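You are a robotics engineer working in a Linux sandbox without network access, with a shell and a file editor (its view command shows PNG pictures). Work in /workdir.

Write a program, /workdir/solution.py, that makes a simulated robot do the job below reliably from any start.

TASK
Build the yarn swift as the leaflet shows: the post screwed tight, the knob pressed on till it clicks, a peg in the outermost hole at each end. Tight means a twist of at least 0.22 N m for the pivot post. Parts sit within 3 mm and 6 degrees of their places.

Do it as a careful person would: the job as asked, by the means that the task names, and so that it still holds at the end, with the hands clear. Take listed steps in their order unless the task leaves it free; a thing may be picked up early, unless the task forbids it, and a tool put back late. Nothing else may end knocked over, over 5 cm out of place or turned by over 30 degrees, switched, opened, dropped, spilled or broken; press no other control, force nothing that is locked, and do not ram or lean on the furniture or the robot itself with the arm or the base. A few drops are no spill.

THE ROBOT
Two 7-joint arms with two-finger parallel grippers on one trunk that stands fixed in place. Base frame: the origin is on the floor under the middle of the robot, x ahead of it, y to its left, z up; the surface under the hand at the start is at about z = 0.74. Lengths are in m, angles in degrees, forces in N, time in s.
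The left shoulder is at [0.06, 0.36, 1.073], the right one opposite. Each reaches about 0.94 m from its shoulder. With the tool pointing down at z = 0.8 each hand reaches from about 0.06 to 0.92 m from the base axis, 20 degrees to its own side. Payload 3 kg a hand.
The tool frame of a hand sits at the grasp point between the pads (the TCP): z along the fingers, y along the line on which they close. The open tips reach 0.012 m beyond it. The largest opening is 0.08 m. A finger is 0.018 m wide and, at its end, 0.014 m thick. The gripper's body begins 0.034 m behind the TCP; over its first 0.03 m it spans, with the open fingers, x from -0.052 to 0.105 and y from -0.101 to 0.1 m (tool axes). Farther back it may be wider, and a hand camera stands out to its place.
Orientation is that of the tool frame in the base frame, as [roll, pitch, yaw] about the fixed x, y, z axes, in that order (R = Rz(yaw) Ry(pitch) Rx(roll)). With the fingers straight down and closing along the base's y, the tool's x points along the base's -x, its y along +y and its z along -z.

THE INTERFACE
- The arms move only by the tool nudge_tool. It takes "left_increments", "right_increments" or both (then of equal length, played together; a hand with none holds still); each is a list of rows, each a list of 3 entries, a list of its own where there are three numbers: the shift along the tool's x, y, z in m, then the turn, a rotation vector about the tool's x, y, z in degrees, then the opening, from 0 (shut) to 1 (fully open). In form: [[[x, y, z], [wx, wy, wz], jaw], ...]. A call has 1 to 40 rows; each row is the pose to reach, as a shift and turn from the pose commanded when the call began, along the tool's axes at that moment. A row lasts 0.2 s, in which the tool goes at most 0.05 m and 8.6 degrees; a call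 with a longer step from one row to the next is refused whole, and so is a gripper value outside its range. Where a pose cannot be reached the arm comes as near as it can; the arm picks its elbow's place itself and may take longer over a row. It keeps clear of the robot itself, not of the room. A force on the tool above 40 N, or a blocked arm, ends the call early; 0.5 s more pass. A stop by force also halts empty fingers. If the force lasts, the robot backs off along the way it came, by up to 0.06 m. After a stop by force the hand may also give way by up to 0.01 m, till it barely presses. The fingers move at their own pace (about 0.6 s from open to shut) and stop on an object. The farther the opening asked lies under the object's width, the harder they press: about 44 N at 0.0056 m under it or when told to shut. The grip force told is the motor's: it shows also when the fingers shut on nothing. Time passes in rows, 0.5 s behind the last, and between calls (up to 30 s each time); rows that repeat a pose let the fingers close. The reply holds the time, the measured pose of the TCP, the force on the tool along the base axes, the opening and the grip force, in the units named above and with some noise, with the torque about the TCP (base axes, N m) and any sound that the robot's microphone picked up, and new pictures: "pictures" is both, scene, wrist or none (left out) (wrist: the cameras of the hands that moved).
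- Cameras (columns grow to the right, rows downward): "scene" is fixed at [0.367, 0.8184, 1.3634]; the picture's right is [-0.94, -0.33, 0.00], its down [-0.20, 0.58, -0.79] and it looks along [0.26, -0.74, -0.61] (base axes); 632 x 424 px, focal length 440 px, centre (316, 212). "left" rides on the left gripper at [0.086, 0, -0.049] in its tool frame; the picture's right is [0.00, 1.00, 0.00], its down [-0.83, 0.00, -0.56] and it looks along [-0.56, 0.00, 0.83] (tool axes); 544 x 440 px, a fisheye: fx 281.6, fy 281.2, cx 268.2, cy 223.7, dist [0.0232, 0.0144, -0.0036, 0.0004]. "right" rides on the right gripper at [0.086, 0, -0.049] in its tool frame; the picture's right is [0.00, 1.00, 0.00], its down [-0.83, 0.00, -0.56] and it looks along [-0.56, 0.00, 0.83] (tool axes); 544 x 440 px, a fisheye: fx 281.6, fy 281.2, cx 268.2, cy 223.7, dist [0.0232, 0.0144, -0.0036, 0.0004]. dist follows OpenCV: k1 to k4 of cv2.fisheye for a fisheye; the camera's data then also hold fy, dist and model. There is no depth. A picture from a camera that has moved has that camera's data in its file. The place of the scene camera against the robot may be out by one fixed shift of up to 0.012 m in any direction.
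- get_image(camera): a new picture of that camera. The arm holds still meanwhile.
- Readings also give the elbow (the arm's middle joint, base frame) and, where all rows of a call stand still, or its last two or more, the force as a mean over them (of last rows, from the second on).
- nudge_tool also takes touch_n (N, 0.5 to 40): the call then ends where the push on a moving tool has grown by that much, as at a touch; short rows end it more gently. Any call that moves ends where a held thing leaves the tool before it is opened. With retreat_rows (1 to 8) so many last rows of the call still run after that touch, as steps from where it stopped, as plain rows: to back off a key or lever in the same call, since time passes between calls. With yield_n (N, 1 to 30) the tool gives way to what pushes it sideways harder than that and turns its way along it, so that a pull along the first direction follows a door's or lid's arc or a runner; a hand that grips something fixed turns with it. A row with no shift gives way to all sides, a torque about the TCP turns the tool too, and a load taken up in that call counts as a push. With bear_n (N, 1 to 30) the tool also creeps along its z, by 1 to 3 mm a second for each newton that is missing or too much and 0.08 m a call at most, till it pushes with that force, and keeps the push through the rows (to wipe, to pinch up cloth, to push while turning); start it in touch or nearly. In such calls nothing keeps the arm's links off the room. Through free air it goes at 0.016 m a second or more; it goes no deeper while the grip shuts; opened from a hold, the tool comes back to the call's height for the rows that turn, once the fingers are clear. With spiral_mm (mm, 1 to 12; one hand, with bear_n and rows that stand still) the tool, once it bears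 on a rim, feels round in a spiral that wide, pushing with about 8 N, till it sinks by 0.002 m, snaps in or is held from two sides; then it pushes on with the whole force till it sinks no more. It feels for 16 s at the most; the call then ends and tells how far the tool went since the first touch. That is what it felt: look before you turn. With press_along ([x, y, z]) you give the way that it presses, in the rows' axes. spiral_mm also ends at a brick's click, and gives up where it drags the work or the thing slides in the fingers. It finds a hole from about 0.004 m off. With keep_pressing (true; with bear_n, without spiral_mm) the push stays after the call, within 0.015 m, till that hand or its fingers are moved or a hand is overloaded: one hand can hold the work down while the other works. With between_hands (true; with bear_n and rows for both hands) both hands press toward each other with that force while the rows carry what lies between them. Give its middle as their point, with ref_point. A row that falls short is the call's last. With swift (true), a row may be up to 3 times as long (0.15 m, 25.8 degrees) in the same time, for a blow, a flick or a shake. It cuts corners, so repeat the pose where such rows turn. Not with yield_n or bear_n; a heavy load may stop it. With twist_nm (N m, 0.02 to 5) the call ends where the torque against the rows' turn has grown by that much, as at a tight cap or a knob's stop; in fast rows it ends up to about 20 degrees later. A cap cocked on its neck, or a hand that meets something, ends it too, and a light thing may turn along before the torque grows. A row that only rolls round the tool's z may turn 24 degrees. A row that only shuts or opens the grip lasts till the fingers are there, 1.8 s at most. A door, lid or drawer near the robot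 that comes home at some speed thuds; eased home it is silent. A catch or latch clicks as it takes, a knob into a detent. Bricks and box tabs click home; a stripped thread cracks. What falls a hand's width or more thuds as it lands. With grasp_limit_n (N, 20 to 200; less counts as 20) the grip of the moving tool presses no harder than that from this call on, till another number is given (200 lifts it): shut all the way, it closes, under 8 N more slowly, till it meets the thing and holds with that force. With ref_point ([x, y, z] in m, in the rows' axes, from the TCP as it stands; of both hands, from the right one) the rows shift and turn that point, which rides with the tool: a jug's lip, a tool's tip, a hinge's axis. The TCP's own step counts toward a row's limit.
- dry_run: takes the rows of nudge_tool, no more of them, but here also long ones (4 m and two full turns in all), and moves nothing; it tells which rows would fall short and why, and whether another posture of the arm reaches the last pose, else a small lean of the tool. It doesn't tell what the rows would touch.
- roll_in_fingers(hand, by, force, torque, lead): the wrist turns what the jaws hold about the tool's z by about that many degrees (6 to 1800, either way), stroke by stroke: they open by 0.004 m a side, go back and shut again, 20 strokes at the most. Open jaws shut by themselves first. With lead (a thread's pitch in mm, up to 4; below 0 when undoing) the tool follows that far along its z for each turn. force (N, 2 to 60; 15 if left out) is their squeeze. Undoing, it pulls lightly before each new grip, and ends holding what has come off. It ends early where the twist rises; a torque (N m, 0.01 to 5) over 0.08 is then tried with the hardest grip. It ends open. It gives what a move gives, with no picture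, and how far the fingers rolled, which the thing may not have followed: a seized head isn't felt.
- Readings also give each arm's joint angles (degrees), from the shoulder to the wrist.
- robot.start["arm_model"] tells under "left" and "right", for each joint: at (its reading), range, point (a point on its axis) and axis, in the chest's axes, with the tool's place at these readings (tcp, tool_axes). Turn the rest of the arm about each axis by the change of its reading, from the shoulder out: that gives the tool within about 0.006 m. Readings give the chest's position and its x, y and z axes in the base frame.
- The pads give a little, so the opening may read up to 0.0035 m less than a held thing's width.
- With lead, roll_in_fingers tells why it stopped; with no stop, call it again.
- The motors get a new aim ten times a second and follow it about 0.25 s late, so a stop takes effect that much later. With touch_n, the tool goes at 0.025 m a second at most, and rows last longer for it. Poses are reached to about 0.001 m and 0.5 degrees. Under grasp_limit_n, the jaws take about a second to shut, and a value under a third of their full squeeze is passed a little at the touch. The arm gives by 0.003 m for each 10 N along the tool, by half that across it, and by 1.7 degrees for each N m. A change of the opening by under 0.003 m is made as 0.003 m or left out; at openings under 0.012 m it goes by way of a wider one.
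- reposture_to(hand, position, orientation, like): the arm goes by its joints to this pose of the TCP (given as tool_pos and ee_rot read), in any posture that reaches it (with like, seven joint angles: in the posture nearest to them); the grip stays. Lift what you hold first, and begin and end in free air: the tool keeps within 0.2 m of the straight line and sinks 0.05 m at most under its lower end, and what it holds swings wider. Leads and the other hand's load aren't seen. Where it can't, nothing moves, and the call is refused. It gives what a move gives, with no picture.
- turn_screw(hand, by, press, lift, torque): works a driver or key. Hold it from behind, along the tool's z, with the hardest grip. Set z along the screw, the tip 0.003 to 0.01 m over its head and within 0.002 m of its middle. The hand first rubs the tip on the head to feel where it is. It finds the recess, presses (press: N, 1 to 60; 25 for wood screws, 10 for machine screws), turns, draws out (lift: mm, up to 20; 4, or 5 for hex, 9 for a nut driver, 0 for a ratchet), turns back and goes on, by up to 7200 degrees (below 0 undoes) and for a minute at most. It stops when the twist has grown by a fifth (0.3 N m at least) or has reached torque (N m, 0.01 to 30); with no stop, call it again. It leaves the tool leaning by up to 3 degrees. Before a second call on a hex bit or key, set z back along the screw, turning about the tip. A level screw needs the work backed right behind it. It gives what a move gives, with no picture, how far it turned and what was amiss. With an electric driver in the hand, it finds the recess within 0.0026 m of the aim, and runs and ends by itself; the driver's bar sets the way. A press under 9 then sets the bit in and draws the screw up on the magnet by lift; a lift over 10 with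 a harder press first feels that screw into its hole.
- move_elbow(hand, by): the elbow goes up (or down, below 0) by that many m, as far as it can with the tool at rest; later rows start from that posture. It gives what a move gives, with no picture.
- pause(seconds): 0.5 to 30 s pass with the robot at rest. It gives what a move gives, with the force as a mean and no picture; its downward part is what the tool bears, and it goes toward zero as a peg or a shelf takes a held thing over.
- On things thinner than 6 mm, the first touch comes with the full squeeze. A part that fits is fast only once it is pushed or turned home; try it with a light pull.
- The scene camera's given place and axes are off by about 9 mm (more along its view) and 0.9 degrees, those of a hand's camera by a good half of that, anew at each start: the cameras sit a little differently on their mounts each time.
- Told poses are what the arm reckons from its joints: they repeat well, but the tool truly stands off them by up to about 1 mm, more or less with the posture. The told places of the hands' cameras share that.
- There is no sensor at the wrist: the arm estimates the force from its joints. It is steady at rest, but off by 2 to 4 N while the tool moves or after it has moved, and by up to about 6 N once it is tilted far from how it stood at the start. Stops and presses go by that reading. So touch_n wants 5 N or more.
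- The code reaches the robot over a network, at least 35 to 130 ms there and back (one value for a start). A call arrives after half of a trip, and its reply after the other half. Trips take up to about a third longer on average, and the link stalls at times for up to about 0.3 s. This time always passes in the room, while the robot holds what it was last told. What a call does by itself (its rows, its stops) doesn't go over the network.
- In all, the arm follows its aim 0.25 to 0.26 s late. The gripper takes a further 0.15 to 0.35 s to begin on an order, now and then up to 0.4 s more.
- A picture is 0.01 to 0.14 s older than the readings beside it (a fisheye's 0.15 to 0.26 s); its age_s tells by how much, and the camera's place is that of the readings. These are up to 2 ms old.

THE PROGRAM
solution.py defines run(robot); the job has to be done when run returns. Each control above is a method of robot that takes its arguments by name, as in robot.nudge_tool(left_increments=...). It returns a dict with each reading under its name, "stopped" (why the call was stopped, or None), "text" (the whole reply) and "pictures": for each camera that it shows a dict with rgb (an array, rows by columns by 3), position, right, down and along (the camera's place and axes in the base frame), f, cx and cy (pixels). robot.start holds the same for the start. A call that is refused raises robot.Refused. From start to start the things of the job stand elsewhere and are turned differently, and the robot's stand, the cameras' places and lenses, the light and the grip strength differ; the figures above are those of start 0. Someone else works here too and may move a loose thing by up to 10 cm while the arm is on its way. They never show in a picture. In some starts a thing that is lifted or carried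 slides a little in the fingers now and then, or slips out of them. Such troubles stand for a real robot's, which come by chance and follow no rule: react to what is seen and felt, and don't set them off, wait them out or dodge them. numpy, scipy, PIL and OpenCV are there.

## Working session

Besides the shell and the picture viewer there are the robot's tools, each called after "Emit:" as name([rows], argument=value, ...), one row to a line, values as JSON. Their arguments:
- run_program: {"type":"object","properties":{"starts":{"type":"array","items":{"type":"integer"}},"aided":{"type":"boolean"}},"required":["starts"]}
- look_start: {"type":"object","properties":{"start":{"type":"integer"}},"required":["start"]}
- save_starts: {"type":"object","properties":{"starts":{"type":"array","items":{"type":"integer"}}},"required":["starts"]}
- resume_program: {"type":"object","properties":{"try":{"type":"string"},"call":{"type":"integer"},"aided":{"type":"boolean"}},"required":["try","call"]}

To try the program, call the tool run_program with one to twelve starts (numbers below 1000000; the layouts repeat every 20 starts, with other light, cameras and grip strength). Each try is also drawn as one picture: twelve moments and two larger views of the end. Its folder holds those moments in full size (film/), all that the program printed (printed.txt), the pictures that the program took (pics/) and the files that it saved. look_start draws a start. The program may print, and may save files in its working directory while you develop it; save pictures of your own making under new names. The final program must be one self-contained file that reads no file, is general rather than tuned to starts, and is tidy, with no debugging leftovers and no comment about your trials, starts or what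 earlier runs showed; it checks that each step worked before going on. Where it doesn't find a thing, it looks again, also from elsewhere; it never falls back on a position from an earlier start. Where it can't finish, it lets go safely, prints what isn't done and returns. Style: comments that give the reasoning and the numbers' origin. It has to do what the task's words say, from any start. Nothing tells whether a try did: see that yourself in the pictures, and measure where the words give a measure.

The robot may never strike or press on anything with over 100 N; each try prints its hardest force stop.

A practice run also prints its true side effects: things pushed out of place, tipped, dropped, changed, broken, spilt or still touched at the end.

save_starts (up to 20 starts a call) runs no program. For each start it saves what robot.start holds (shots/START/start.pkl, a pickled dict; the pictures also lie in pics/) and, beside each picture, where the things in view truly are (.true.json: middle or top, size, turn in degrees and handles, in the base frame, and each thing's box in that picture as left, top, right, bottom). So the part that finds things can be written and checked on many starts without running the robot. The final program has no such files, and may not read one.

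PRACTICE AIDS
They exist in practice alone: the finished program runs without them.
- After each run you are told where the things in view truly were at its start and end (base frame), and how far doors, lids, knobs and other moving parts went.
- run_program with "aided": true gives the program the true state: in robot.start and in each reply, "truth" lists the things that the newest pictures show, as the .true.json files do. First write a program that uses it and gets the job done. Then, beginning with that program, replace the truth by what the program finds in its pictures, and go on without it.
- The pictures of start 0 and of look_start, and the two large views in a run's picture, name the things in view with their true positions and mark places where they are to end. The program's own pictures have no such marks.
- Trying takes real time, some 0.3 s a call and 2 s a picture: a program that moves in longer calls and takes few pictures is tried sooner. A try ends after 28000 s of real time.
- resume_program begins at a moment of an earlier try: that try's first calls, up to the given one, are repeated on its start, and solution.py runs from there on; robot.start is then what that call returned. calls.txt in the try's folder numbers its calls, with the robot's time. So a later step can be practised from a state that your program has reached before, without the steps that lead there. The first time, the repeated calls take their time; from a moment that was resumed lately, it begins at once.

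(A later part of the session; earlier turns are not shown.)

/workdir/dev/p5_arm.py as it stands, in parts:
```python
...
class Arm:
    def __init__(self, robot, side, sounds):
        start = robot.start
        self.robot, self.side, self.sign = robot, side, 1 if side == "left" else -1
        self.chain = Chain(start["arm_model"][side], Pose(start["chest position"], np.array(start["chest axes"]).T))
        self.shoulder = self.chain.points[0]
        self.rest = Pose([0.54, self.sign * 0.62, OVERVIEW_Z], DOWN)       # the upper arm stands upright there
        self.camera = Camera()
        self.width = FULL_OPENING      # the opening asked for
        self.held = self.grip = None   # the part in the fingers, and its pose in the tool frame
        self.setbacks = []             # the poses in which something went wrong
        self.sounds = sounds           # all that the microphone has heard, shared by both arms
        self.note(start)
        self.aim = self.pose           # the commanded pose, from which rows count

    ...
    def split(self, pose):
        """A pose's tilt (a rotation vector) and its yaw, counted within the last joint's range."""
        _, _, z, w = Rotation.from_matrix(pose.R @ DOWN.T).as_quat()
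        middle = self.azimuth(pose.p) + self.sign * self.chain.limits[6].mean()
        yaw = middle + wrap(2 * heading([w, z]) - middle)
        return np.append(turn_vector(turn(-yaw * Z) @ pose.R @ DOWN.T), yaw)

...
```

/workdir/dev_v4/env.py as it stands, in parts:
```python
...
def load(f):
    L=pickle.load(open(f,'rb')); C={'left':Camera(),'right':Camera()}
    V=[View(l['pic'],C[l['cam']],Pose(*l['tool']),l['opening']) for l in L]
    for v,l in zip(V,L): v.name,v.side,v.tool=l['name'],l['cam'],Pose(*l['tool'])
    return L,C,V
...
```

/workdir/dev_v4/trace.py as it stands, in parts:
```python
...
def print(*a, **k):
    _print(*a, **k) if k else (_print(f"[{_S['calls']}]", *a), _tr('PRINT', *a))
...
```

View /workdir/runs/035_start136/film.png

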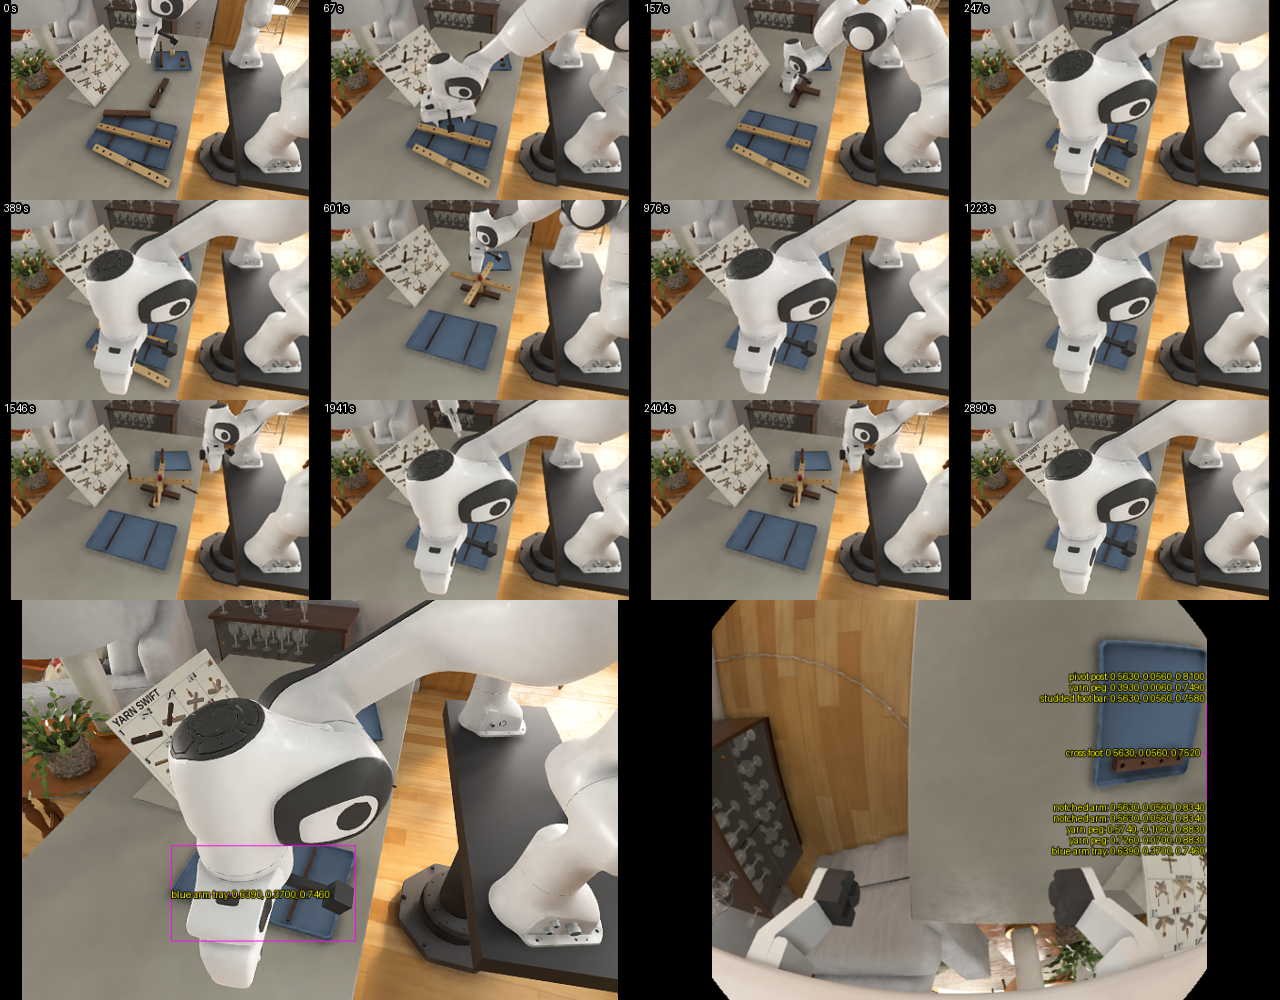

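```bash
cd /workdir
ls runs/035_start137/pics | tail -8; ls runs/035_start136/pics | wc -l; sed -n 330,420p runs/035_start136/calls.txt | tr '\n' ';'; cat dev/trace.py
```

```text
432_right.json
432_right.png
441_right.json
441_right.png
443_right.json
443_right.png
445_right.json
445_right.png
552
330 683.9 s nudge_tool;331 684.9 s nudge_tool;332 685.9 s nudge_tool;333 687.3 s nudge_tool;334 689.1 s nudge_tool;335 689.2 s get_image;336 694.6 s nudge_tool;337 694.7 s get_image;338 695.7 s nudge_tool;339 699.9 s nudge_tool;340 701.2 s nudge_tool;341 703.2 s nudge_tool;342 707.8 s nudge_tool;343 707.9 s get_image;344 709.9 s nudge_tool;345 710.9 s nudge_tool;346 711.8 s nudge_tool;347 712.8 s nudge_tool;348 713.8 s nudge_tool;349 714.6 s nudge_tool;350 716.0 s nudge_tool;351 717.8 s nudge_tool;352 717.8 s get_image;353 724.4 s nudge_tool;354 727.8 s nudge_tool;355 727.9 s get_image;356 728.9 s nudge_tool;357 732.9 s nudge_tool;358 734.3 s nudge_tool;359 736.3 s nudge_tool;360 740.1 s nudge_tool;361 740.1 s get_image;362 742.2 s nudge_tool;363 743.2 s nudge_tool;364 744.2 s nudge_tool;365 745.2 s nudge_tool;366 746.1 s nudge_tool;367 746.9 s nudge_tool;368 748.3 s nudge_tool;369 750.1 s nudge_tool;370 750.2 s get_image;371 754.3 s nudge_tool;372 758.0 s nudge_tool;373 758.0 s get_image;374 761.9 s nudge_tool;375 762.0 s get_image;376 769.5 s nudge_tool;377 769.6 s get_image;378 773.3 s nudge_tool;379 773.3 s get_image;380 775.8 s nudge_tool;381 779.2 s nudge_tool;382 779.3 s get_image;383 782.0 s nudge_tool;384 782.1 s get_image;385 784.9 s nudge_tool;386 785.0 s get_image;387 787.6 s nudge_tool;388 787.7 s get_image;389 789.9 s nudge_tool;390 794.4 s nudge_tool;391 794.5 s get_image;392 797.1 s nudge_tool;393 797.2 s get_image;394 800.0 s nudge_tool;395 800.3 s get_image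;396 803.0 s nudge_tool;397 803.1 s get_image;398 833.6 s nudge_tool;399 838.3 s nudge_tool;400 838.4 s get_image;401 843.1 s nudge_tool;402 843.2 s get_image;403 868.4 s nudge_tool;404 871.8 s nudge_tool;405 871.9 s get_image;406 874.5 s nudge_tool;407 874.6 s get_image;408 877.5 s nudge_tool;409 877.5 s get_image;410 880.1 s nudge_tool;411 880.2 s get_image;412 882.5 s nudge_tool;413 886.3 s nudge_tool;414 886.4 s get_image;415 889.2 s nudge_tool;416 889.3 s get_image;417 892.1 s nudge_tool;418 892.2 s get_image;419 894.8 s nudge_tool;420 894.9 s get_image;

# ---- dev tracing (not part of the final program)
import pickle, time, traceback, inspect as _insp
np.set_printoptions(precision=1, suppress=True, linewidth=200)
_tf = open('trace.txt', 'w'); _S = dict(t=0, calls=0, views=[], fits=[], truth=None)
_NAMES = {id(v): k for k, v in list(globals().items()) if isinstance(v, Shape)}
def _tr(*a): print(f"[{_S['calls']} t{_S['t']:.0f} c{time.process_time():.0f}]", *a, file=_tf, flush=True)
def _ps(p): return f"{p.p*1000} y{heading(p.R[:,0]):.1f} up{np.degrees(p.R[:2,2])}" if p else 'None'
_print = print
def print(*a, **k):
    _print(*a, **k) if k else (_print(f"[{_S['calls']}]", *a), _tr('PRINT', *a))
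class _Robot:
    def __init__(s, r): s.r = r; s.start = r.start; s.Refused = r.Refused
    def __getattr__(s, n):
        def call(**k):
            rep = getattr(s.r, n)(**k); _S['calls'] += 1; _S['t'] = rep.get('t') or _S['t']
            if n == 'get_image': _S['truth'] = rep.get('truth'); _S['pic'] = rep['pictures'][k['camera']]
            else:
                extra = [l for l in rep['text'].split('\n') if not l.startswith(('left_', 'right_', 'chest', 't:', 'left joints', 'right joints'))]
                if extra or rep['stopped']: _tr(n, extra, rep['stopped'])
            return rep
        return call
_view = Arm.view
def view(self):
    v = _view(self); v.id = len(_S['views']); p = dict(_S['pic']); p['rgb'] = cv2.imencode('.jpg', p['rgb'], [1, 97, cv2.IMWRITE_JPEG_SAMPLING_FACTOR, cv2.IMWRITE_JPEG_SAMPLING_FACTOR_444])[1]
    _S['views'].append(dict(cam=self.side, pic=p, truth=_S['truth'], tool=(self.pose.p, self.pose.R), opening=self.opening, call=_S['calls']))
    return v
Arm.view = view
_best_fit, _fit = best_fit, fit
def _log(parts, views, res):
    who = [f.function for f in _insp.stack()[2:5]]
    if 'find' in who or 'tell_apart' in who or 'still_there' in who or who[0] == 'best_fit': return
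    _S['fits'].append(dict(who=who, views=[v.id for v in views], parts=[(_NAMES[id(p.shape)], p.pose.p, p.pose.R) for p in parts]))
    _tr(f"fit#{len(_S['fits'])-1}", '<'.join(who[:2]), [v.id for v in views][-3:], res if isinstance(res, bool) else round(res, 2), _NAMES[id(parts[0].shape)], _ps(parts[0].pose), ' '.join(f'{p.support:.2f}' for p in parts))
def best_fit(parts, moves, views, *a, **k):
    r = _best_fit(parts, moves, views, *a, **k); _log(parts, views, r); return r
def fit(parts, views, *a, **k):
    r = _fit(parts, views, *a, **k); _log(parts, views, r); return r
def _after(cls, name, say):
    f = getattr(cls, name)
    def g(self, *a, **k):
        r = f(self, *a, **k); _tr(name, say(self, r, *a)); return r
    setattr(cls, name, g)
_after(Bench, 'choose_grip', lambda s, r, part, *a: f"{part.name} cost {r[0]:.1f} " + (f"{r[1].side} {_ps(r[2].pose)} use {r[2].use}" if r[1] else ''))
_after(Bench, 'grasp', lambda s, r, arm, part, *a: f"{part.name} at {_ps(arm.pose)} opening {arm.opening*1000:.1f} grip {_ps(arm.grip)} j {arm.joints}")
_after(Bench, 'reach_down', lambda s, r, arm, tool: f"err {(arm.pose.p-tool.p)*1000}")
_after(Bench, 'check_grip', lambda s, r, arm, *a: f"opening {arm.opening*1000:.1f} grip {_ps(arm.grip)}")
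_after(Bench, 'sink', lambda s, r, arm, tool: f"short {r*1000:.1f} lag {arm.lag*1000:.1f} err {(arm.pose.p-tool.p)[:2]*1000} {_ps(arm.pose)} j {arm.joints} F {arm.force}")
_after(Builder, 'wrench', lambda s, r, arm, *a: f'{r} {_ps(arm.pose)} j {arm.joints} wind {np.array(_S.pop("w"))*10}')
_tp = Builder.turn_post
def _turn_post(s, arm, sweep, rows):
    _tp(s, arm, sweep, rows)
    if sweep < 10: _S.setdefault('w', []).append(arm.wind_up)
Builder.turn_post = _turn_post
_after(Builder, 'post_rise', lambda s, r, *a: f"{r*1000:.2f}")
_after(Builder, 'sits', lambda s, r, part, seat, *a: f"{part.name} {r} goal {_ps(s.place(part.shape, seat))}")
_after(Builder, 'identify', lambda s, r, *a: ''.join(f"\n     {_NAMES[id(t.shape)]} {_ps(t.pose)}" for t in s.things))
_after(Bench, 'hop', lambda s, r, arm, *a: f"{arm.side} {arm.pose.p*1000} j {arm.joints}")
_after(Builder, 'calibrate', lambda s, r, *a: [(a.camera.mount.p*1000, turn_vector(a.camera.mount.R)) for a in s.arms])
_init = Builder.__init__
def _new(self, robot): _init(self, robot); _S['b'] = self
Builder.__init__ = _new
import os; _tr(os.getcwd())
_run = run
def run(robot):
    try: _run(_Robot(robot))
    except Exception: _tr(traceback.format_exc()); raise
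    finally:
        b = _S['b']
        pickle.dump(dict(views=_S['views'], fits=_S['fits'], cams={a.side: (a.camera.mount.p, a.camera.mount.R, a.camera.tint) for a in b.arms}), open('log.pkl', 'wb'))
```

```bash
cd /workdir && cat > dev/pics.py <<'EOF'
import sys,glob,cv2,numpy as np,json
# pics.py RUN call call ... : the pictures of those get_image calls (negative: from the end)
run='runs/'+sys.argv[1]
calls=[int(l.split()[0]) for l in open(run+'/calls.txt') if 'get_image' in l]
files=sorted(glob.glob(run+'/pics/*.png'),key=lambda f:int(f.split('/')[-1].split('_')[0]))
files=files[len(files)-len(calls):]
ims=[]
for c in map(int,sys.argv[2:]):
    i=c if c<0 else calls.index(c)
    im=cv2.imread(files[i]); j=json.load(open(files[i][:-3]+'json'))
    print(calls[i],files[i],np.round(j['position'],3),np.round(j['along'],2))
    cv2.putText(im,f"{calls[i]} {files[i].split('_')[-1]}",(150,20),0,0.6,(0,255,255),2); ims.append(im)
while len(ims)%3: ims.append(0*ims[0])
cv2.imwrite('v/s.png',np.vstack([np.hstack(ims[k:k+3]) for k in range(0,len(ims),3)]))
EOF
python dev/pics.py 035_start137 -3 -2 -1 && cp v/s.png v/s137.png; python dev/pics.py 035_start136 352 361 370 373 375 377 379 400 402
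```

```text
396 runs/035_start137/pics/441_right.png [ 0.454 -0.123  1.025] [ 0.42  0.33 -0.85]
398 runs/035_start137/pics/443_right.png [0.489 0.06  1.074] [ 0.61 -0.22 -0.76]
400 runs/035_start137/pics/445_right.png [ 0.637 -0.196  1.075] [ 0.11  0.63 -0.77]
352 runs/035_start136/pics/395_right.png [0.328 0.133 1.024] [ 0.48 -0.26 -0.83]
361 runs/035_start136/pics/404_right.png [ 0.45  -0.065  0.999] [ 0.49 -0.26 -0.83]
370 runs/035_start136/pics/414_right.png [ 0.453 -0.066  1.024] [ 0.49 -0.25 -0.84]
373 runs/035_start136/pics/417_left.png [0.534 0.246 1.074] [ 0.1  -0.64 -0.76]
375 runs/035_start136/pics/419_left.png [ 0.382 -0.006  1.074] [ 0.61  0.21 -0.76]
377 runs/035_start136/pics/421_left.png [0.383 0.245 0.982] [ 0.08 -0.7  -0.7 ]
379 runs/035_start136/pics/423_left.png [0.248 0.073 0.982] [ 0.71  0.08 -0.7 ]
400 runs/035_start136/pics/446_left.png [0.564 0.146 0.94 ] [-0.03 -0.5  -0.87]
402 runs/035_start136/pics/448_left.png [ 0.461 -0.012  0.94 ] [ 0.45  0.23 -0.86]
```

View /workdir/v/s137.png

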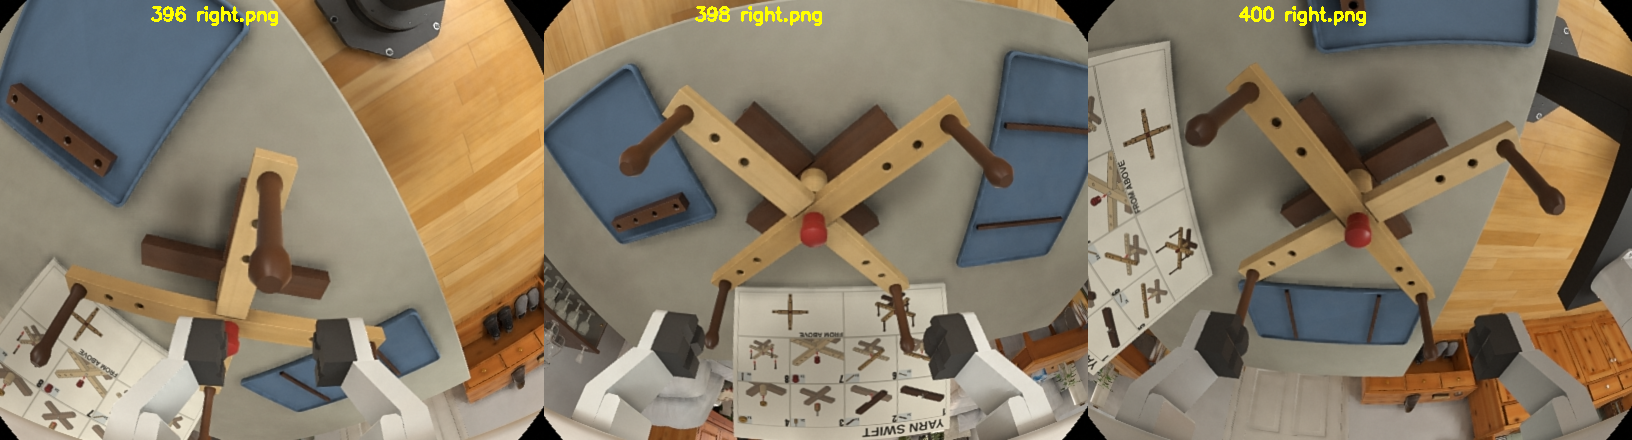

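View /workdir/v/s.png

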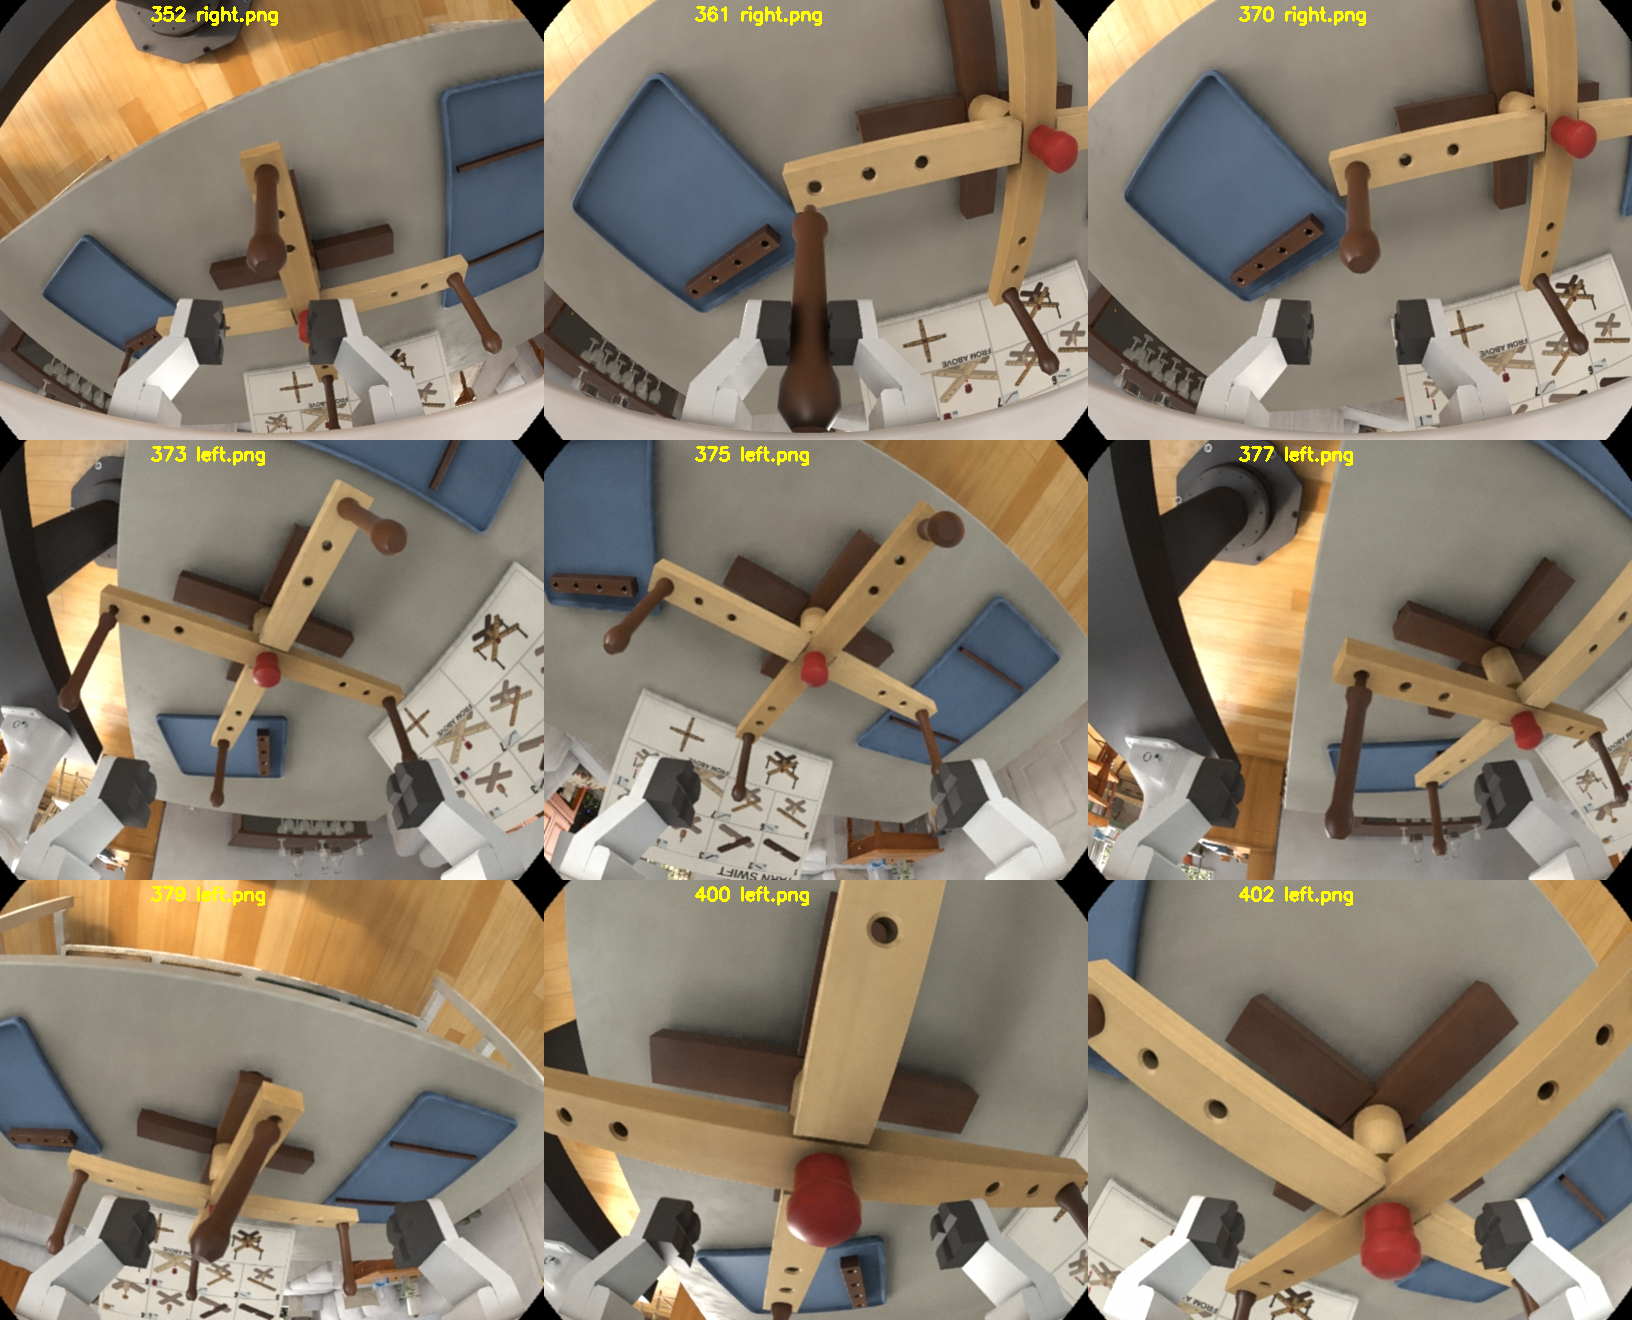

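```bash
cd /workdir && cp solution.py final_v4.py
cat > solution.py <<'EOF'
def run(robot):
    for cam in ("right", "left", "scene"):
        r = robot.get_image(camera=cam)
        for t in r.get("truth") or []:
            if "yarn peg" in str(t): print(cam, {k: v for k, v in t.items() if k not in ("box",)})
    print(robot.start["text"])
EOF
```

```text
(no output)
```

Emit:
resume_program(try="035_start136", call=352, aided=true)

```text
start 136: the program ran to its end; ended at 718 s after 3 calls; force stops 0; side effects: none; picture: runs/036_start136/film.png
truly, at the start (base frame, m): studded foot bar middle [0.564, 0.057, 0.758], turned -101.0 degrees; cross foot middle [0.7, 0.256, 0.763], turned 9.0 degrees; bearing collar middle [0.451, -0.235, 0.751], turned -80.0 degrees; notched arm middle [0.616, 0.511, 0.758], turned 164.0 degrees; notched arm middle [0.64, 0.374, 0.762], turned -8.0 degrees; yarn peg middle [0.598, -0.202, 0.803], turned -80.0 degrees; yarn peg middle [0.606, -0.246, 0.803], turned -80.0 degrees; yarn peg middle [0.614, -0.29, 0.803], turned -80.0 degrees; yarn peg middle [0.621, -0.335, 0.803], turned -80.0 degrees; pivot post middle [0.536, -0.342, 0.792], turned -80.0 degrees; axle knob middle [0.462, -0.294, 0.76], turned -80.0 degrees; blue peg tray middle [0.531, -0.282, 0.751], turned -80.0 degrees; blue arm tray middle [0.639, 0.37, 0.746], turned -98.0 degrees
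truly, at the end (base frame, m): studded foot bar middle [0.563, 0.056, 0.758], turned -103.0 degrees; cross foot middle [0.563, 0.056, 0.752], turned -13.0 degrees; bearing collar middle [0.563, 0.056, 0.819], turned -81.0 degrees; notched arm middle [0.563, 0.056, 0.834], turned 77.0 degrees; notched arm middle [0.563, 0.056, 0.834], turned -13.0 degrees; yarn peg middle [0.599, 0.215, 0.883], turned -67.0 degrees; yarn peg middle [0.722, 0.02, 0.883], turned -94.0 degrees; yarn peg middle [0.404, 0.092, 0.883], turned -83.0 degrees; yarn peg middle [0.621, -0.335, 0.803], turned -80.0 degrees; pivot post middle [0.563, 0.056, 0.81], turned -82.0 degrees; axle knob middle [0.563, 0.056, 0.86], turned -79.0 degrees; blue arm tray middle [0.639, 0.37, 0.746], turned -98.0 degrees
right {'name': 'yarn peg', 'centre': [0.599, 0.215, 0.883], 'size': [0.018, 0.018, 0.112], 'yaw': -67.0, 'tilt': 0, 'foot_top_z': [0.827, 0.939]}
right {'name': 'yarn peg', 'centre': [0.722, 0.02, 0.883], 'size': [0.018, 0.018, 0.112], 'yaw': -94.0, 'tilt': 0, 'foot_top_z': [0.827, 0.939]}
right {'name': 'yarn peg', 'centre': [0.404, 0.092, 0.883], 'size': [0.018, 0.018, 0.112], 'yaw': -83.0, 'tilt': 0, 'foot_top_z': [0.827, 0.939]}
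right {'name': 'yarn peg', 'centre': [0.621, -0.335, 0.803], 'size': [0.018, 0.018, 0.112], 'yaw': -80.0, 'tilt': 0, 'foot_top_z': [0.747, 0.859]}
left {'name': 'yarn peg', 'centre': [0.599, 0.215, 0.883], 'size': [0.018, 0.018, 0.112], 'yaw': -67.0, 'tilt': 0, 'foot_top_z': [0.827, 0.939]}
left {'name': 'yarn peg', 'centre': [0.722, 0.02, 0.883], 'size': [0.018, 0.018, 0.112], 'yaw': -94.0, 'tilt': 0, 'foot_top_z': [0.827, 0.939]}
left {'name': 'yarn peg', 'centre': [0.404, 0.092, 0.883], 'size': [0.018, 0.018, 0.112], 'yaw': -83.0, 'tilt': 0, 'foot_top_z': [0.827, 0.939]}
left {'name': 'yarn peg', 'centre': [0.621, -0.335, 0.803], 'size': [0.018, 0.018, 0.112], 'yaw': -80.0, 'tilt': 0, 'foot_top_z': [0.747, 0.859]}
scene {'name': 'yarn peg', 'centre': [0.599, 0.215, 0.883], 'size': [0.018, 0.018, 0.112], 'yaw': -67.0, 'tilt': 0, 'foot_top_z': [0.827, 0.939]}
scene {'name': 'yarn peg', 'centre': [0.722, 0.02, 0.883], 'size': [0.018, 0.018, 0.112], 'yaw': -94.0, 'tilt': 0, 'foot_top_z': [0.827, 0.939]}
scene {'name': 'yarn peg', 'centre': [0.404, 0.092, 0.883], 'size': [0.018, 0.018, 0.112], 'yaw': -83.0, 'tilt': 0, 'foot_top_z': [0.827, 0.939]}
scene {'name': 'yarn peg', 'centre': [0.621, -0.335, 0.803], 'size': [0.018, 0.018, 0.112], 'yaw': -80.0, 'tilt': 0, 'foot_top_z': [0.747, 0.859]}
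taken
```

Emit:
resume_program(try="035_start136", call=370, aided=true)

```text
start 136: the program ran to its end; ended at 750 s after 3 calls; force stops 0; side effects: none; picture: runs/037_start136/film.png
truly, at the start (base frame, m): studded foot bar middle [0.564, 0.057, 0.758], turned -101.0 degrees; cross foot middle [0.7, 0.256, 0.763], turned 9.0 degrees; bearing collar middle [0.451, -0.235, 0.751], turned -80.0 degrees; notched arm middle [0.616, 0.511, 0.758], turned 164.0 degrees; notched arm middle [0.64, 0.374, 0.762], turned -8.0 degrees; yarn peg middle [0.598, -0.202, 0.803], turned -80.0 degrees; yarn peg middle [0.606, -0.246, 0.803], turned -80.0 degrees; yarn peg middle [0.614, -0.29, 0.803], turned -80.0 degrees; yarn peg middle [0.621, -0.335, 0.803], turned -80.0 degrees; pivot post middle [0.536, -0.342, 0.792], turned -80.0 degrees; axle knob middle [0.462, -0.294, 0.76], turned -80.0 degrees; blue peg tray middle [0.531, -0.282, 0.751], turned -80.0 degrees; blue arm tray middle [0.639, 0.37, 0.746], turned -98.0 degrees
truly, at the end (base frame, m): studded foot bar middle [0.563, 0.056, 0.758], turned -103.0 degrees; cross foot middle [0.563, 0.056, 0.752], turned -13.0 degrees; bearing collar middle [0.563, 0.056, 0.819], turned -81.0 degrees; notched arm middle [0.563, 0.056, 0.834], turned 78.0 degrees; notched arm middle [0.563, 0.056, 0.834], turned -14.0 degrees; yarn peg middle [0.598, 0.215, 0.883], turned -67.0 degrees; yarn peg middle [0.722, 0.018, 0.883], turned -85.0 degrees; yarn peg middle [0.4, 0.077, 0.891], turned -113.0 degrees; yarn peg middle [0.528, -0.103, 0.883], turned -73.0 degrees; pivot post middle [0.563, 0.056, 0.81], turned -82.0 degrees; axle knob middle [0.563, 0.056, 0.86], turned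 -79.0 degrees; blue peg tray middle [0.531, -0.282, 0.751], turned -80.0 degrees; blue arm tray middle [0.639, 0.37, 0.746], turned -98.0 degrees
right {'name': 'yarn peg', 'centre': [0.598, 0.215, 0.883], 'size': [0.018, 0.018, 0.112], 'yaw': -67.0, 'tilt': 0, 'foot_top_z': [0.827, 0.939]}
right {'name': 'yarn peg', 'centre': [0.722, 0.018, 0.883], 'size': [0.018, 0.018, 0.112], 'yaw': -85.0, 'tilt': 1, 'foot_top_z': [0.827, 0.939]}
right {'name': 'yarn peg', 'centre': [0.4, 0.077, 0.891], 'size': [0.018, 0.018, 0.112], 'yaw': -113.0, 'tilt': 20, 'foot_top_z': [0.835, 0.947]}
right {'name': 'yarn peg', 'centre': [0.528, -0.103, 0.883], 'size': [0.018, 0.018, 0.112], 'yaw': -73.0, 'tilt': 0, 'foot_top_z': [0.827, 0.939]}
left {'name': 'yarn peg', 'centre': [0.598, 0.215, 0.883], 'size': [0.018, 0.018, 0.112], 'yaw': -67.0, 'tilt': 0, 'foot_top_z': [0.827, 0.939]}
left {'name': 'yarn peg', 'centre': [0.722, 0.018, 0.883], 'size': [0.018, 0.018, 0.112], 'yaw': -85.0, 'tilt': 1, 'foot_top_z': [0.827, 0.939]}
left {'name': 'yarn peg', 'centre': [0.4, 0.077, 0.891], 'size': [0.018, 0.018, 0.112], 'yaw': -113.0, 'tilt': 20, 'foot_top_z': [0.835, 0.947]}
left {'name': 'yarn peg', 'centre': [0.528, -0.103, 0.883], 'size': [0.018, 0.018, 0.112], 'yaw': -73.0, 'tilt': 0, 'foot_top_z': [0.827, 0.939]}
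scene {'name': 'yarn peg', 'centre': [0.598, 0.215, 0.883], 'size': [0.018, 0.018, 0.112], 'yaw': -67.0, 'tilt': 0, 'foot_top_z': [0.827, 0.939]}
scene {'name': 'yarn peg', 'centre': [0.722, 0.018, 0.883], 'size': [0.018, 0.018, 0.112], 'yaw': -85.0, 'tilt': 1, 'foot_top_z': [0.827, 0.939]}
scene {'name': 'yarn peg', 'centre': [0.4, 0.077, 0.891], 'size': [0.018, 0.018, 0.112], 'yaw': -113.0, 'tilt': 20, 'foot_top_z': [0.835, 0.947]}
scene {'name': 'yarn peg', 'centre': [0.528, -0.103, 0.883], 'size': [0.018, 0.018, 0.112], 'yaw': -73.0, 'tilt': 0, 'foot_top_z': [0.827, 0.939]}
taken
```

```bash
cd /workdir && python dev/pics.py 035_start136 355 373 377; cat runs/035_start136/pics/395_right.json; sed -n 1,60p dev/state.py
```

```text
355 runs/035_start136/pics/398_right.png [ 0.551 -0.284  0.937] [ 0.46 -0.33 -0.83]
373 runs/035_start136/pics/417_left.png [0.534 0.246 1.074] [ 0.1  -0.64 -0.76]
377 runs/035_start136/pics/421_left.png [0.383 0.245 0.982] [ 0.08 -0.7  -0.7 ]
{"position": [0.3284, 0.1327, 1.0241], "right": [0.4767, 0.8791, -0.0002], "down": [0.7339, -0.3978, 0.5506], "along": [0.484, -0.2626, -0.8347], "f": 281.6, "cx": 268.2, "cy": 223.7, "fy": 281.2, "dist": [0.0232, 0.0144, -0.0036, 0.0004], "model": "fisheye", "age_s": 0.224}# rebuild a Builder from the k-th 'identify' block of a run's trace
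exec(open('/workdir/dev/runlib.py').read())
import re
class R0: start=pickle.load(open('/workdir/shots/0/start.pkl','rb'))
def parse(s):
    n=[float(x) for x in re.findall(r'-?\d+\.\d*',s)]
    if not n: return None
    u=np.radians(n[4:6]); z=np.array([*u,np.sqrt(max(0,1-u@u))]); 
    if z[2]>.5: y=unit(np.cross(z,level(n[3])))
    else: y=unit(np.cross(z,Z))
    return Pose(np.array(n[:3])*MM,np.column_stack([np.cross(y,unit(z)),y,unit(z)]))
def builder(run,k):
    r=Run(run); L=open(r.d+'/trace.txt').read().split('\n'); i=[i for i,l in enumerate(L) if '] identify' in l][k]; call=int(L[i][1:].split()[0])
    b=Builder(R0)
    for t,l in zip(b.things,L[i+1:]): t.pose=parse(l)
    for a in b.arms: a.camera=r.C[a.side]; a.aim=a.pose=a.rest
    V=[r.view(j) for j in [j for j,v in enumerate(r.L['views']) if v['call']<=call][-8:]]
    b.table=cv2.distanceTransform(Search(V).table, cv2.DIST_L2, 5) * CELL
    b.centre=b.stud_bar.pose.p; b.foot_yaw=heading(b.stud_bar.pose.R[:,0]); b.arm_yaw=heading(b.lower_arm.pose.R[:,0])
    for p in [b.stud_bar,b.cross_foot,b.post,b.collar,b.lower_arm,b.upper_arm,b.knob]+b.pegs:
        for seat in PEG_SEATS if p.shape is PEG else [flat((0,0,0))] if p is b.post else [SEATS[p.shape]]:
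            if p.pose and np.linalg.norm(b.place(p.shape,seat).p-p.pose.p)<.002: b.built[p]=seat
    b.screwing=3*(b.post in b.built)
    return r,b,V
def try_grip(b,p):
    t0=time.time(); goal=b.place(p.shape,SEATS.get(p.shape) or [s for s in PEG_SEATS if s not in b.built.values()][0]); c,arm,g=b.choose_grip(p,goal)
    return f"{p.name} {p.pose.p*1000} {p.pose.R[:,2]} cost {c:.1f} "+(f"{arm.side} use {g.use} at {g.pose.p*1000} dir {(p.pose@g.pose).R[:,2]}" if g else '')+f" {time.time()-t0:.0f}s"
```

View /workdir/v/s.png

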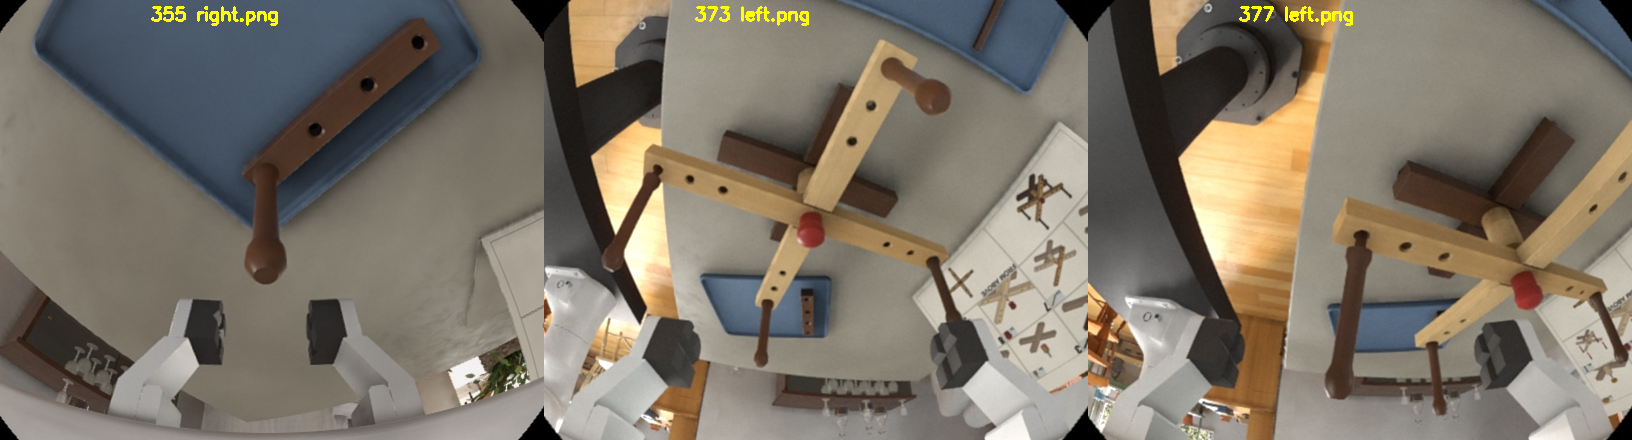

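```bash
cd /workdir && cat > solution.py <<'EOF'
def run(robot):
    r = robot.get_image(camera="left")
    for t in r.get("truth") or []:
        if t["name"] in ("yarn peg", "notched arm", "axle knob"): print(t["name"], t["centre"], t["yaw"], t["tilt"], t["foot_top_z"])
    print([l for l in robot.start["text"].splitlines() if not l.startswith(("left", "chest"))])
EOF
```

```text
(no output)
```

Emit:
resume_program(try="035_start136", call=367, aided=true)

```text
start 136: the program ran to its end; ended at 747 s after 1 calls; force stops 0; side effects: ys peg3 is still touched; picture: runs/038_start136/film.png
truly, at the start (base frame, m): studded foot bar middle [0.564, 0.057, 0.758], turned -101.0 degrees; cross foot middle [0.7, 0.256, 0.763], turned 9.0 degrees; bearing collar middle [0.451, -0.235, 0.751], turned -80.0 degrees; notched arm middle [0.616, 0.511, 0.758], turned 164.0 degrees; notched arm middle [0.64, 0.374, 0.762], turned -8.0 degrees; yarn peg middle [0.598, -0.202, 0.803], turned -80.0 degrees; yarn peg middle [0.606, -0.246, 0.803], turned -80.0 degrees; yarn peg middle [0.614, -0.29, 0.803], turned -80.0 degrees; yarn peg middle [0.621, -0.335, 0.803], turned -80.0 degrees; pivot post middle [0.536, -0.342, 0.792], turned -80.0 degrees; axle knob middle [0.462, -0.294, 0.76], turned -80.0 degrees; blue peg tray middle [0.531, -0.282, 0.751], turned -80.0 degrees; blue arm tray middle [0.639, 0.37, 0.746], turned -98.0 degrees
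truly, at the end (base frame, m): studded foot bar middle [0.563, 0.056, 0.758], turned -103.0 degrees; cross foot middle [0.563, 0.056, 0.752], turned -13.0 degrees; bearing collar middle [0.563, 0.056, 0.819], turned -81.0 degrees; notched arm middle [0.563, 0.055, 0.834], turned 78.0 degrees; notched arm middle [0.563, 0.056, 0.834], turned -12.0 degrees; yarn peg middle [0.598, 0.213, 0.89], turned -66.0 degrees; yarn peg middle [0.722, 0.019, 0.883], turned -94.0 degrees; yarn peg middle [0.403, 0.089, 0.884], turned -82.0 degrees; yarn peg middle [0.528, -0.105, 0.888], turned -73.0 degrees; pivot post middle [0.563, 0.056, 0.81], turned -82.0 degrees; axle knob middle [0.563, 0.056, 0.86], turned -79.0 degrees; blue peg tray middle [0.531, -0.282, 0.751], turned -80.0 degrees; blue arm tray middle [0.639, 0.37, 0.746], turned -98.0 degrees; yarn swift leaflet middle [0.949, -0.003, 0.873], turned -101.0 degrees
notched arm [0.563, 0.055, 0.834] 78.0 2 [0.818, 0.851]
notched arm [0.563, 0.056, 0.834] -12.0 178 [0.825, 0.844]
yarn peg [0.598, 0.213, 0.89] -66.0 2 [0.834, 0.947]
yarn peg [0.722, 0.019, 0.883] -94.0 2 [0.827, 0.94]
yarn peg [0.403, 0.089, 0.884] -82.0 2 [0.827, 0.94]
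yarn peg [0.528, -0.105, 0.888] -73.0 1 [0.832, 0.944]
axle knob [0.563, 0.056, 0.86] -79.0 0 [0.844, 0.875]
['t: 746.9', 'right_tool_pos: [0.528, -0.1055, 0.9134]', 'right_ee_rot: [179.6, -1.1, 152.5]', 'right_ft_force: [0.3, 1.6, 0.4]', 'right_wrist_torque: [0.25, -0.15, -0.16]', 'right_opening: 0.0127', 'right_grip_force: 36.0', 'right_joint angles: [-7.1, 13.3, 35.3, 130.1, -10.2, 39.8, 62.9]', 'right_elbow: [0.2031, -0.33, 1.365]', "right joints allow a turn about the tool's z of: [60.0, -300.0]"]
```

```bash
cd /workdir && cp final_v4.py solution.py && cat dev/runlib.py && cat dev/show.py && ls runs | sed 's/_.*//' | uniq -c | tr '\n' ' ' && cat > dev/t40.py <<'EOF'
import pickle,glob,numpy as np,collections
for d in sorted(glob.glob('/workdir/runs/031_*')+glob.glob('/workdir/runs/02[0-9]_*')):
    try: L=pickle.load(open(d+'/log.pkl','rb'))
    except Exception: continue
    for v in L['views'][::-1]:
        T=v['truth'] or []
        P=[t for t in T if t['name']=='yarn peg' and abs(t['centre'][2]-.883)<.002]; K=[t for t in T if t['name']=='axle knob']
        if len(P)==4 and K:
            print(d[-13:],[round(1000*np.hypot(*(np.array(p['centre'])-K[0]['centre'])[:2]),1) for p in P],[p['tilt'] for p in P],[t['size'] for t in T if t['name']=='notched arm'][:1]); break
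EOF
python dev/t40.py | sed 's/np.float64//g' | tail -45
```

```text
exec(open('/workdir/dev/env.py').read())
np.set_printoptions(precision=1)
class Run:
    def __init__(s,d):
        s.d=d=d if os.path.isdir(d) else glob.glob(f'/workdir/runs/{d}*')[0] if '_' in d else sorted(glob.glob(f'/workdir/runs/*start{d}/log.pkl'))[-1][:-8]
        s.L=L=pickle.load(open(d+'/log.pkl','rb')); s.C={}; s.fits=L['fits']
        for k,(p,R,t) in L['cams'].items():
            c=s.C[k]=Camera(); c.mount,c.tint,c.calibrated=Pose(p,R),t,True
    def view(s,i):
        l=s.L['views'][i]; pic=dict(l['pic']); pic['rgb']=cv2.imdecode(pic['rgb'],1)
        v=View(pic,s.C[l['cam']],Pose(*l['tool']),l['opening']); v.tool=Pose(*l['tool']); v.id=i; v.opening=l['opening']
        t=l['truth']; v.truth=t['things'] if isinstance(t,dict) else t
        return v
    def parts(s,i): return [Part(globals()[n],Pose(p,R),n) for n,p,R in s.fits[i]['parts']]
def label(im,t):
    im=np.ascontiguousarray(im); cv2.putText(im,str(t),(4,16),0,.55,(255,255,255),2); return im
def save(ims,cols=3,f='/workdir/v/s.png'):
    h=max(i.shape[0] for i in ims); w=max(i.shape[1] for i in ims); cols=min(cols,len(ims))
    out=np.zeros((-(-len(ims)//cols)*h,cols*w,3),np.uint8)
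    for k,i in enumerate(ims): out[k//cols*h:k//cols*h+i.shape[0],k%cols*w:k%cols*w+i.shape[1]]=i
    cv2.imwrite(f,out[...,::-1])
# show.py start:fit start:vN ...
exec(open('/workdir/dev/runlib.py').read())
ims=[]; sc=float(os.environ.get('SC',1))
for a in sys.argv[1:]:
    d,i=a.split(':'); r=Run(d)
    for i in i.split(','):
        if i[0]=='v': ims.append(label(overlay(r.view(int(i[1:])),[],sc),d+':'+i))
        else: ims.append(label(overlay(r.view(r.fits[int(i)]['views'][-1]),r.parts(int(i)),sc),d+':'+i))
save(ims,int(os.environ.get('COLS',3)))
      1 002       1 003       1 004       1 005       1 006       1 007       1 008       1 009       1 010       1 011       1 013       1 015       1 016       1 017       1 018       1 019      12 021       1 022       1 023       1 024      12 025       1 026      12 027      10 028       1 029       1 030      12 031      10 032       1 033      10 034      10 035       1 036       1 037       1 038 s/021_start40 [(162.6), (162.6), (162.9), (162.6)] [0, 0, 0, 0] [[0.36, 0.03, 0.018]]
s/021_start41 [(162.5), (163.9), (163.1), (162.3)] [0, 0, 0, 0] [[0.36, 0.03, 0.018]]
s/021_start42 [(163.2), (162.9), (162.9), (163.6)] [0, 0, 0, 0] [[0.36, 0.03, 0.018]]
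s/021_start47 [(163.2), (163.2), (163.2), (162.2)] [0, 0, 0, 0] [[0.36, 0.03, 0.018]]
s/021_start48 [(163.2), (162.8), (163.0), (164.0)] [0, 0, 0, 0] [[0.36, 0.03, 0.018]]
s/021_start58 [(163.4), (163.6), (162.6), (162.6)] [0, 0, 0, 0] [[0.36, 0.03, 0.018]]
s/021_start59 [(162.8), (163.7), (162.8), (162.8)] [0, 0, 0, 0] [[0.36, 0.03, 0.018]]
s/025_start43 [(163.0), (163.0), (163.0), (163.0)] [0, 0, 0, 0] [[0.36, 0.03, 0.018]]
s/025_start44 [(163.2), (164.2), (162.3), (162.2)] [0, 0, 0, 0] [[0.36, 0.03, 0.018]]
s/025_start46 [(163.1), (163.2), (163.1), (163.1)] [0, 0, 0, 0] [[0.36, 0.03, 0.018]]
s/025_start49 [(162.0), (163.8), (162.8), (162.6)] [0, 0, 0, 0] [[0.36, 0.03, 0.018]]
s/025_start51 [(162.5), (163.4), (163.6), (163.1)] [0, 0, 0, 0] [[0.36, 0.03, 0.018]]
s/025_start52 [(163.8), (163.0), (163.0), (163.0)] [0, 0, 0, 0] [[0.36, 0.03, 0.018]]
s/025_start54 [(163.2), (163.2), (163.2), (163.2)] [0, 0, 0, 0] [[0.36, 0.03, 0.018]]
s/025_start56 [(162.6), (163.6), (163.6), (163.6)] [0, 0, 0, 0] [[0.36, 0.03, 0.018]]
s/025_start57 [(162.0), (163.4), (164.1), (163.4)] [0, 0, 0, 0] [[0.36, 0.03, 0.018]]
s/028_start60 [(163.2), (163.2), (162.2), (161.9)] [0, 0, 0, 0] [[0.36, 0.03, 0.018]]
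s/028_start70 [(163.2), (163.8), (162.4), (162.4)] [0, 0, 0, 0] [[0.36, 0.03, 0.018]]
s/028_start71 [(162.1), (163.8), (163.3), (163.8)] [0, 0, 0, 0] [[0.36, 0.03, 0.018]]
s/028_start74 [(162.6), (164.0), (164.0), (163.0)] [0, 0, 0, 0] [[0.36, 0.03, 0.018]]
s/028_start76 [(163.2), (162.3), (163.5), (164.0)] [0, 0, 0, 0] [[0.36, 0.03, 0.018]]
s/028_start77 [(163.3), (163.3), (163.4), (162.6)] [0, 0, 0, 0] [[0.36, 0.03, 0.018]]
s/028_start78 [(162.8), (162.9), (162.8), (162.8)] [0, 0, 0, 0] [[0.36, 0.03, 0.018]]
s/028_start79 [(163.4), (163.4), (162.9), (163.4)] [0, 0, 0, 0] [[0.36, 0.03, 0.018]]
s/031_start80 [(163.2), (163.2), (163.2), (162.3)] [0, 0, 0, 0] [[0.36, 0.03, 0.018]]
s/031_start81 [(163.4), (162.6), (163.4), (162.6)] [0, 0, 0, 0] [[0.36, 0.03, 0.018]]
s/031_start82 [(162.6), (163.2), (162.2), (163.5)] [0, 0, 0, 0] [[0.36, 0.03, 0.018]]
s/031_start83 [(163.2), (163.2), (163.2), (163.2)] [0, 0, 0, 0] [[0.36, 0.03, 0.018]]
s/031_start84 [(164.2), (163.2), (162.2), (163.1)] [0, 0, 0, 0] [[0.36, 0.03, 0.018]]
s/031_start85 [(163.3), (162.9), (162.9), (162.6)] [0, 0, 0, 0] [[0.36, 0.03, 0.018]]
s/031_start86 [(162.8), (162.9), (162.9), (162.8)] [0, 0, 0, 0] [[0.36, 0.03, 0.018]]
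s/031_start87 [(164.3), (162.6), (162.2), (163.5)] [0, 0, 0, 0] [[0.36, 0.03, 0.018]]
s/031_start88 [(163.5), (162.7), (163.0), (162.7)] [0, 0, 0, 0] [[0.36, 0.03, 0.018]]
s/031_start93 [(163.0), (164.1), (162.0), (162.1)] [0, 0, 0, 0] [[0.36, 0.03, 0.018]]
s/031_start95 [(163.1), (163.2), (163.1), (163.1)] [0, 0, 0, 0] [[0.36, 0.03, 0.018]]
s/031_start99 [(163.2), (163.3), (162.8), (162.4)] [0, 0, 0, 0] [[0.36, 0.03, 0.018]]
```

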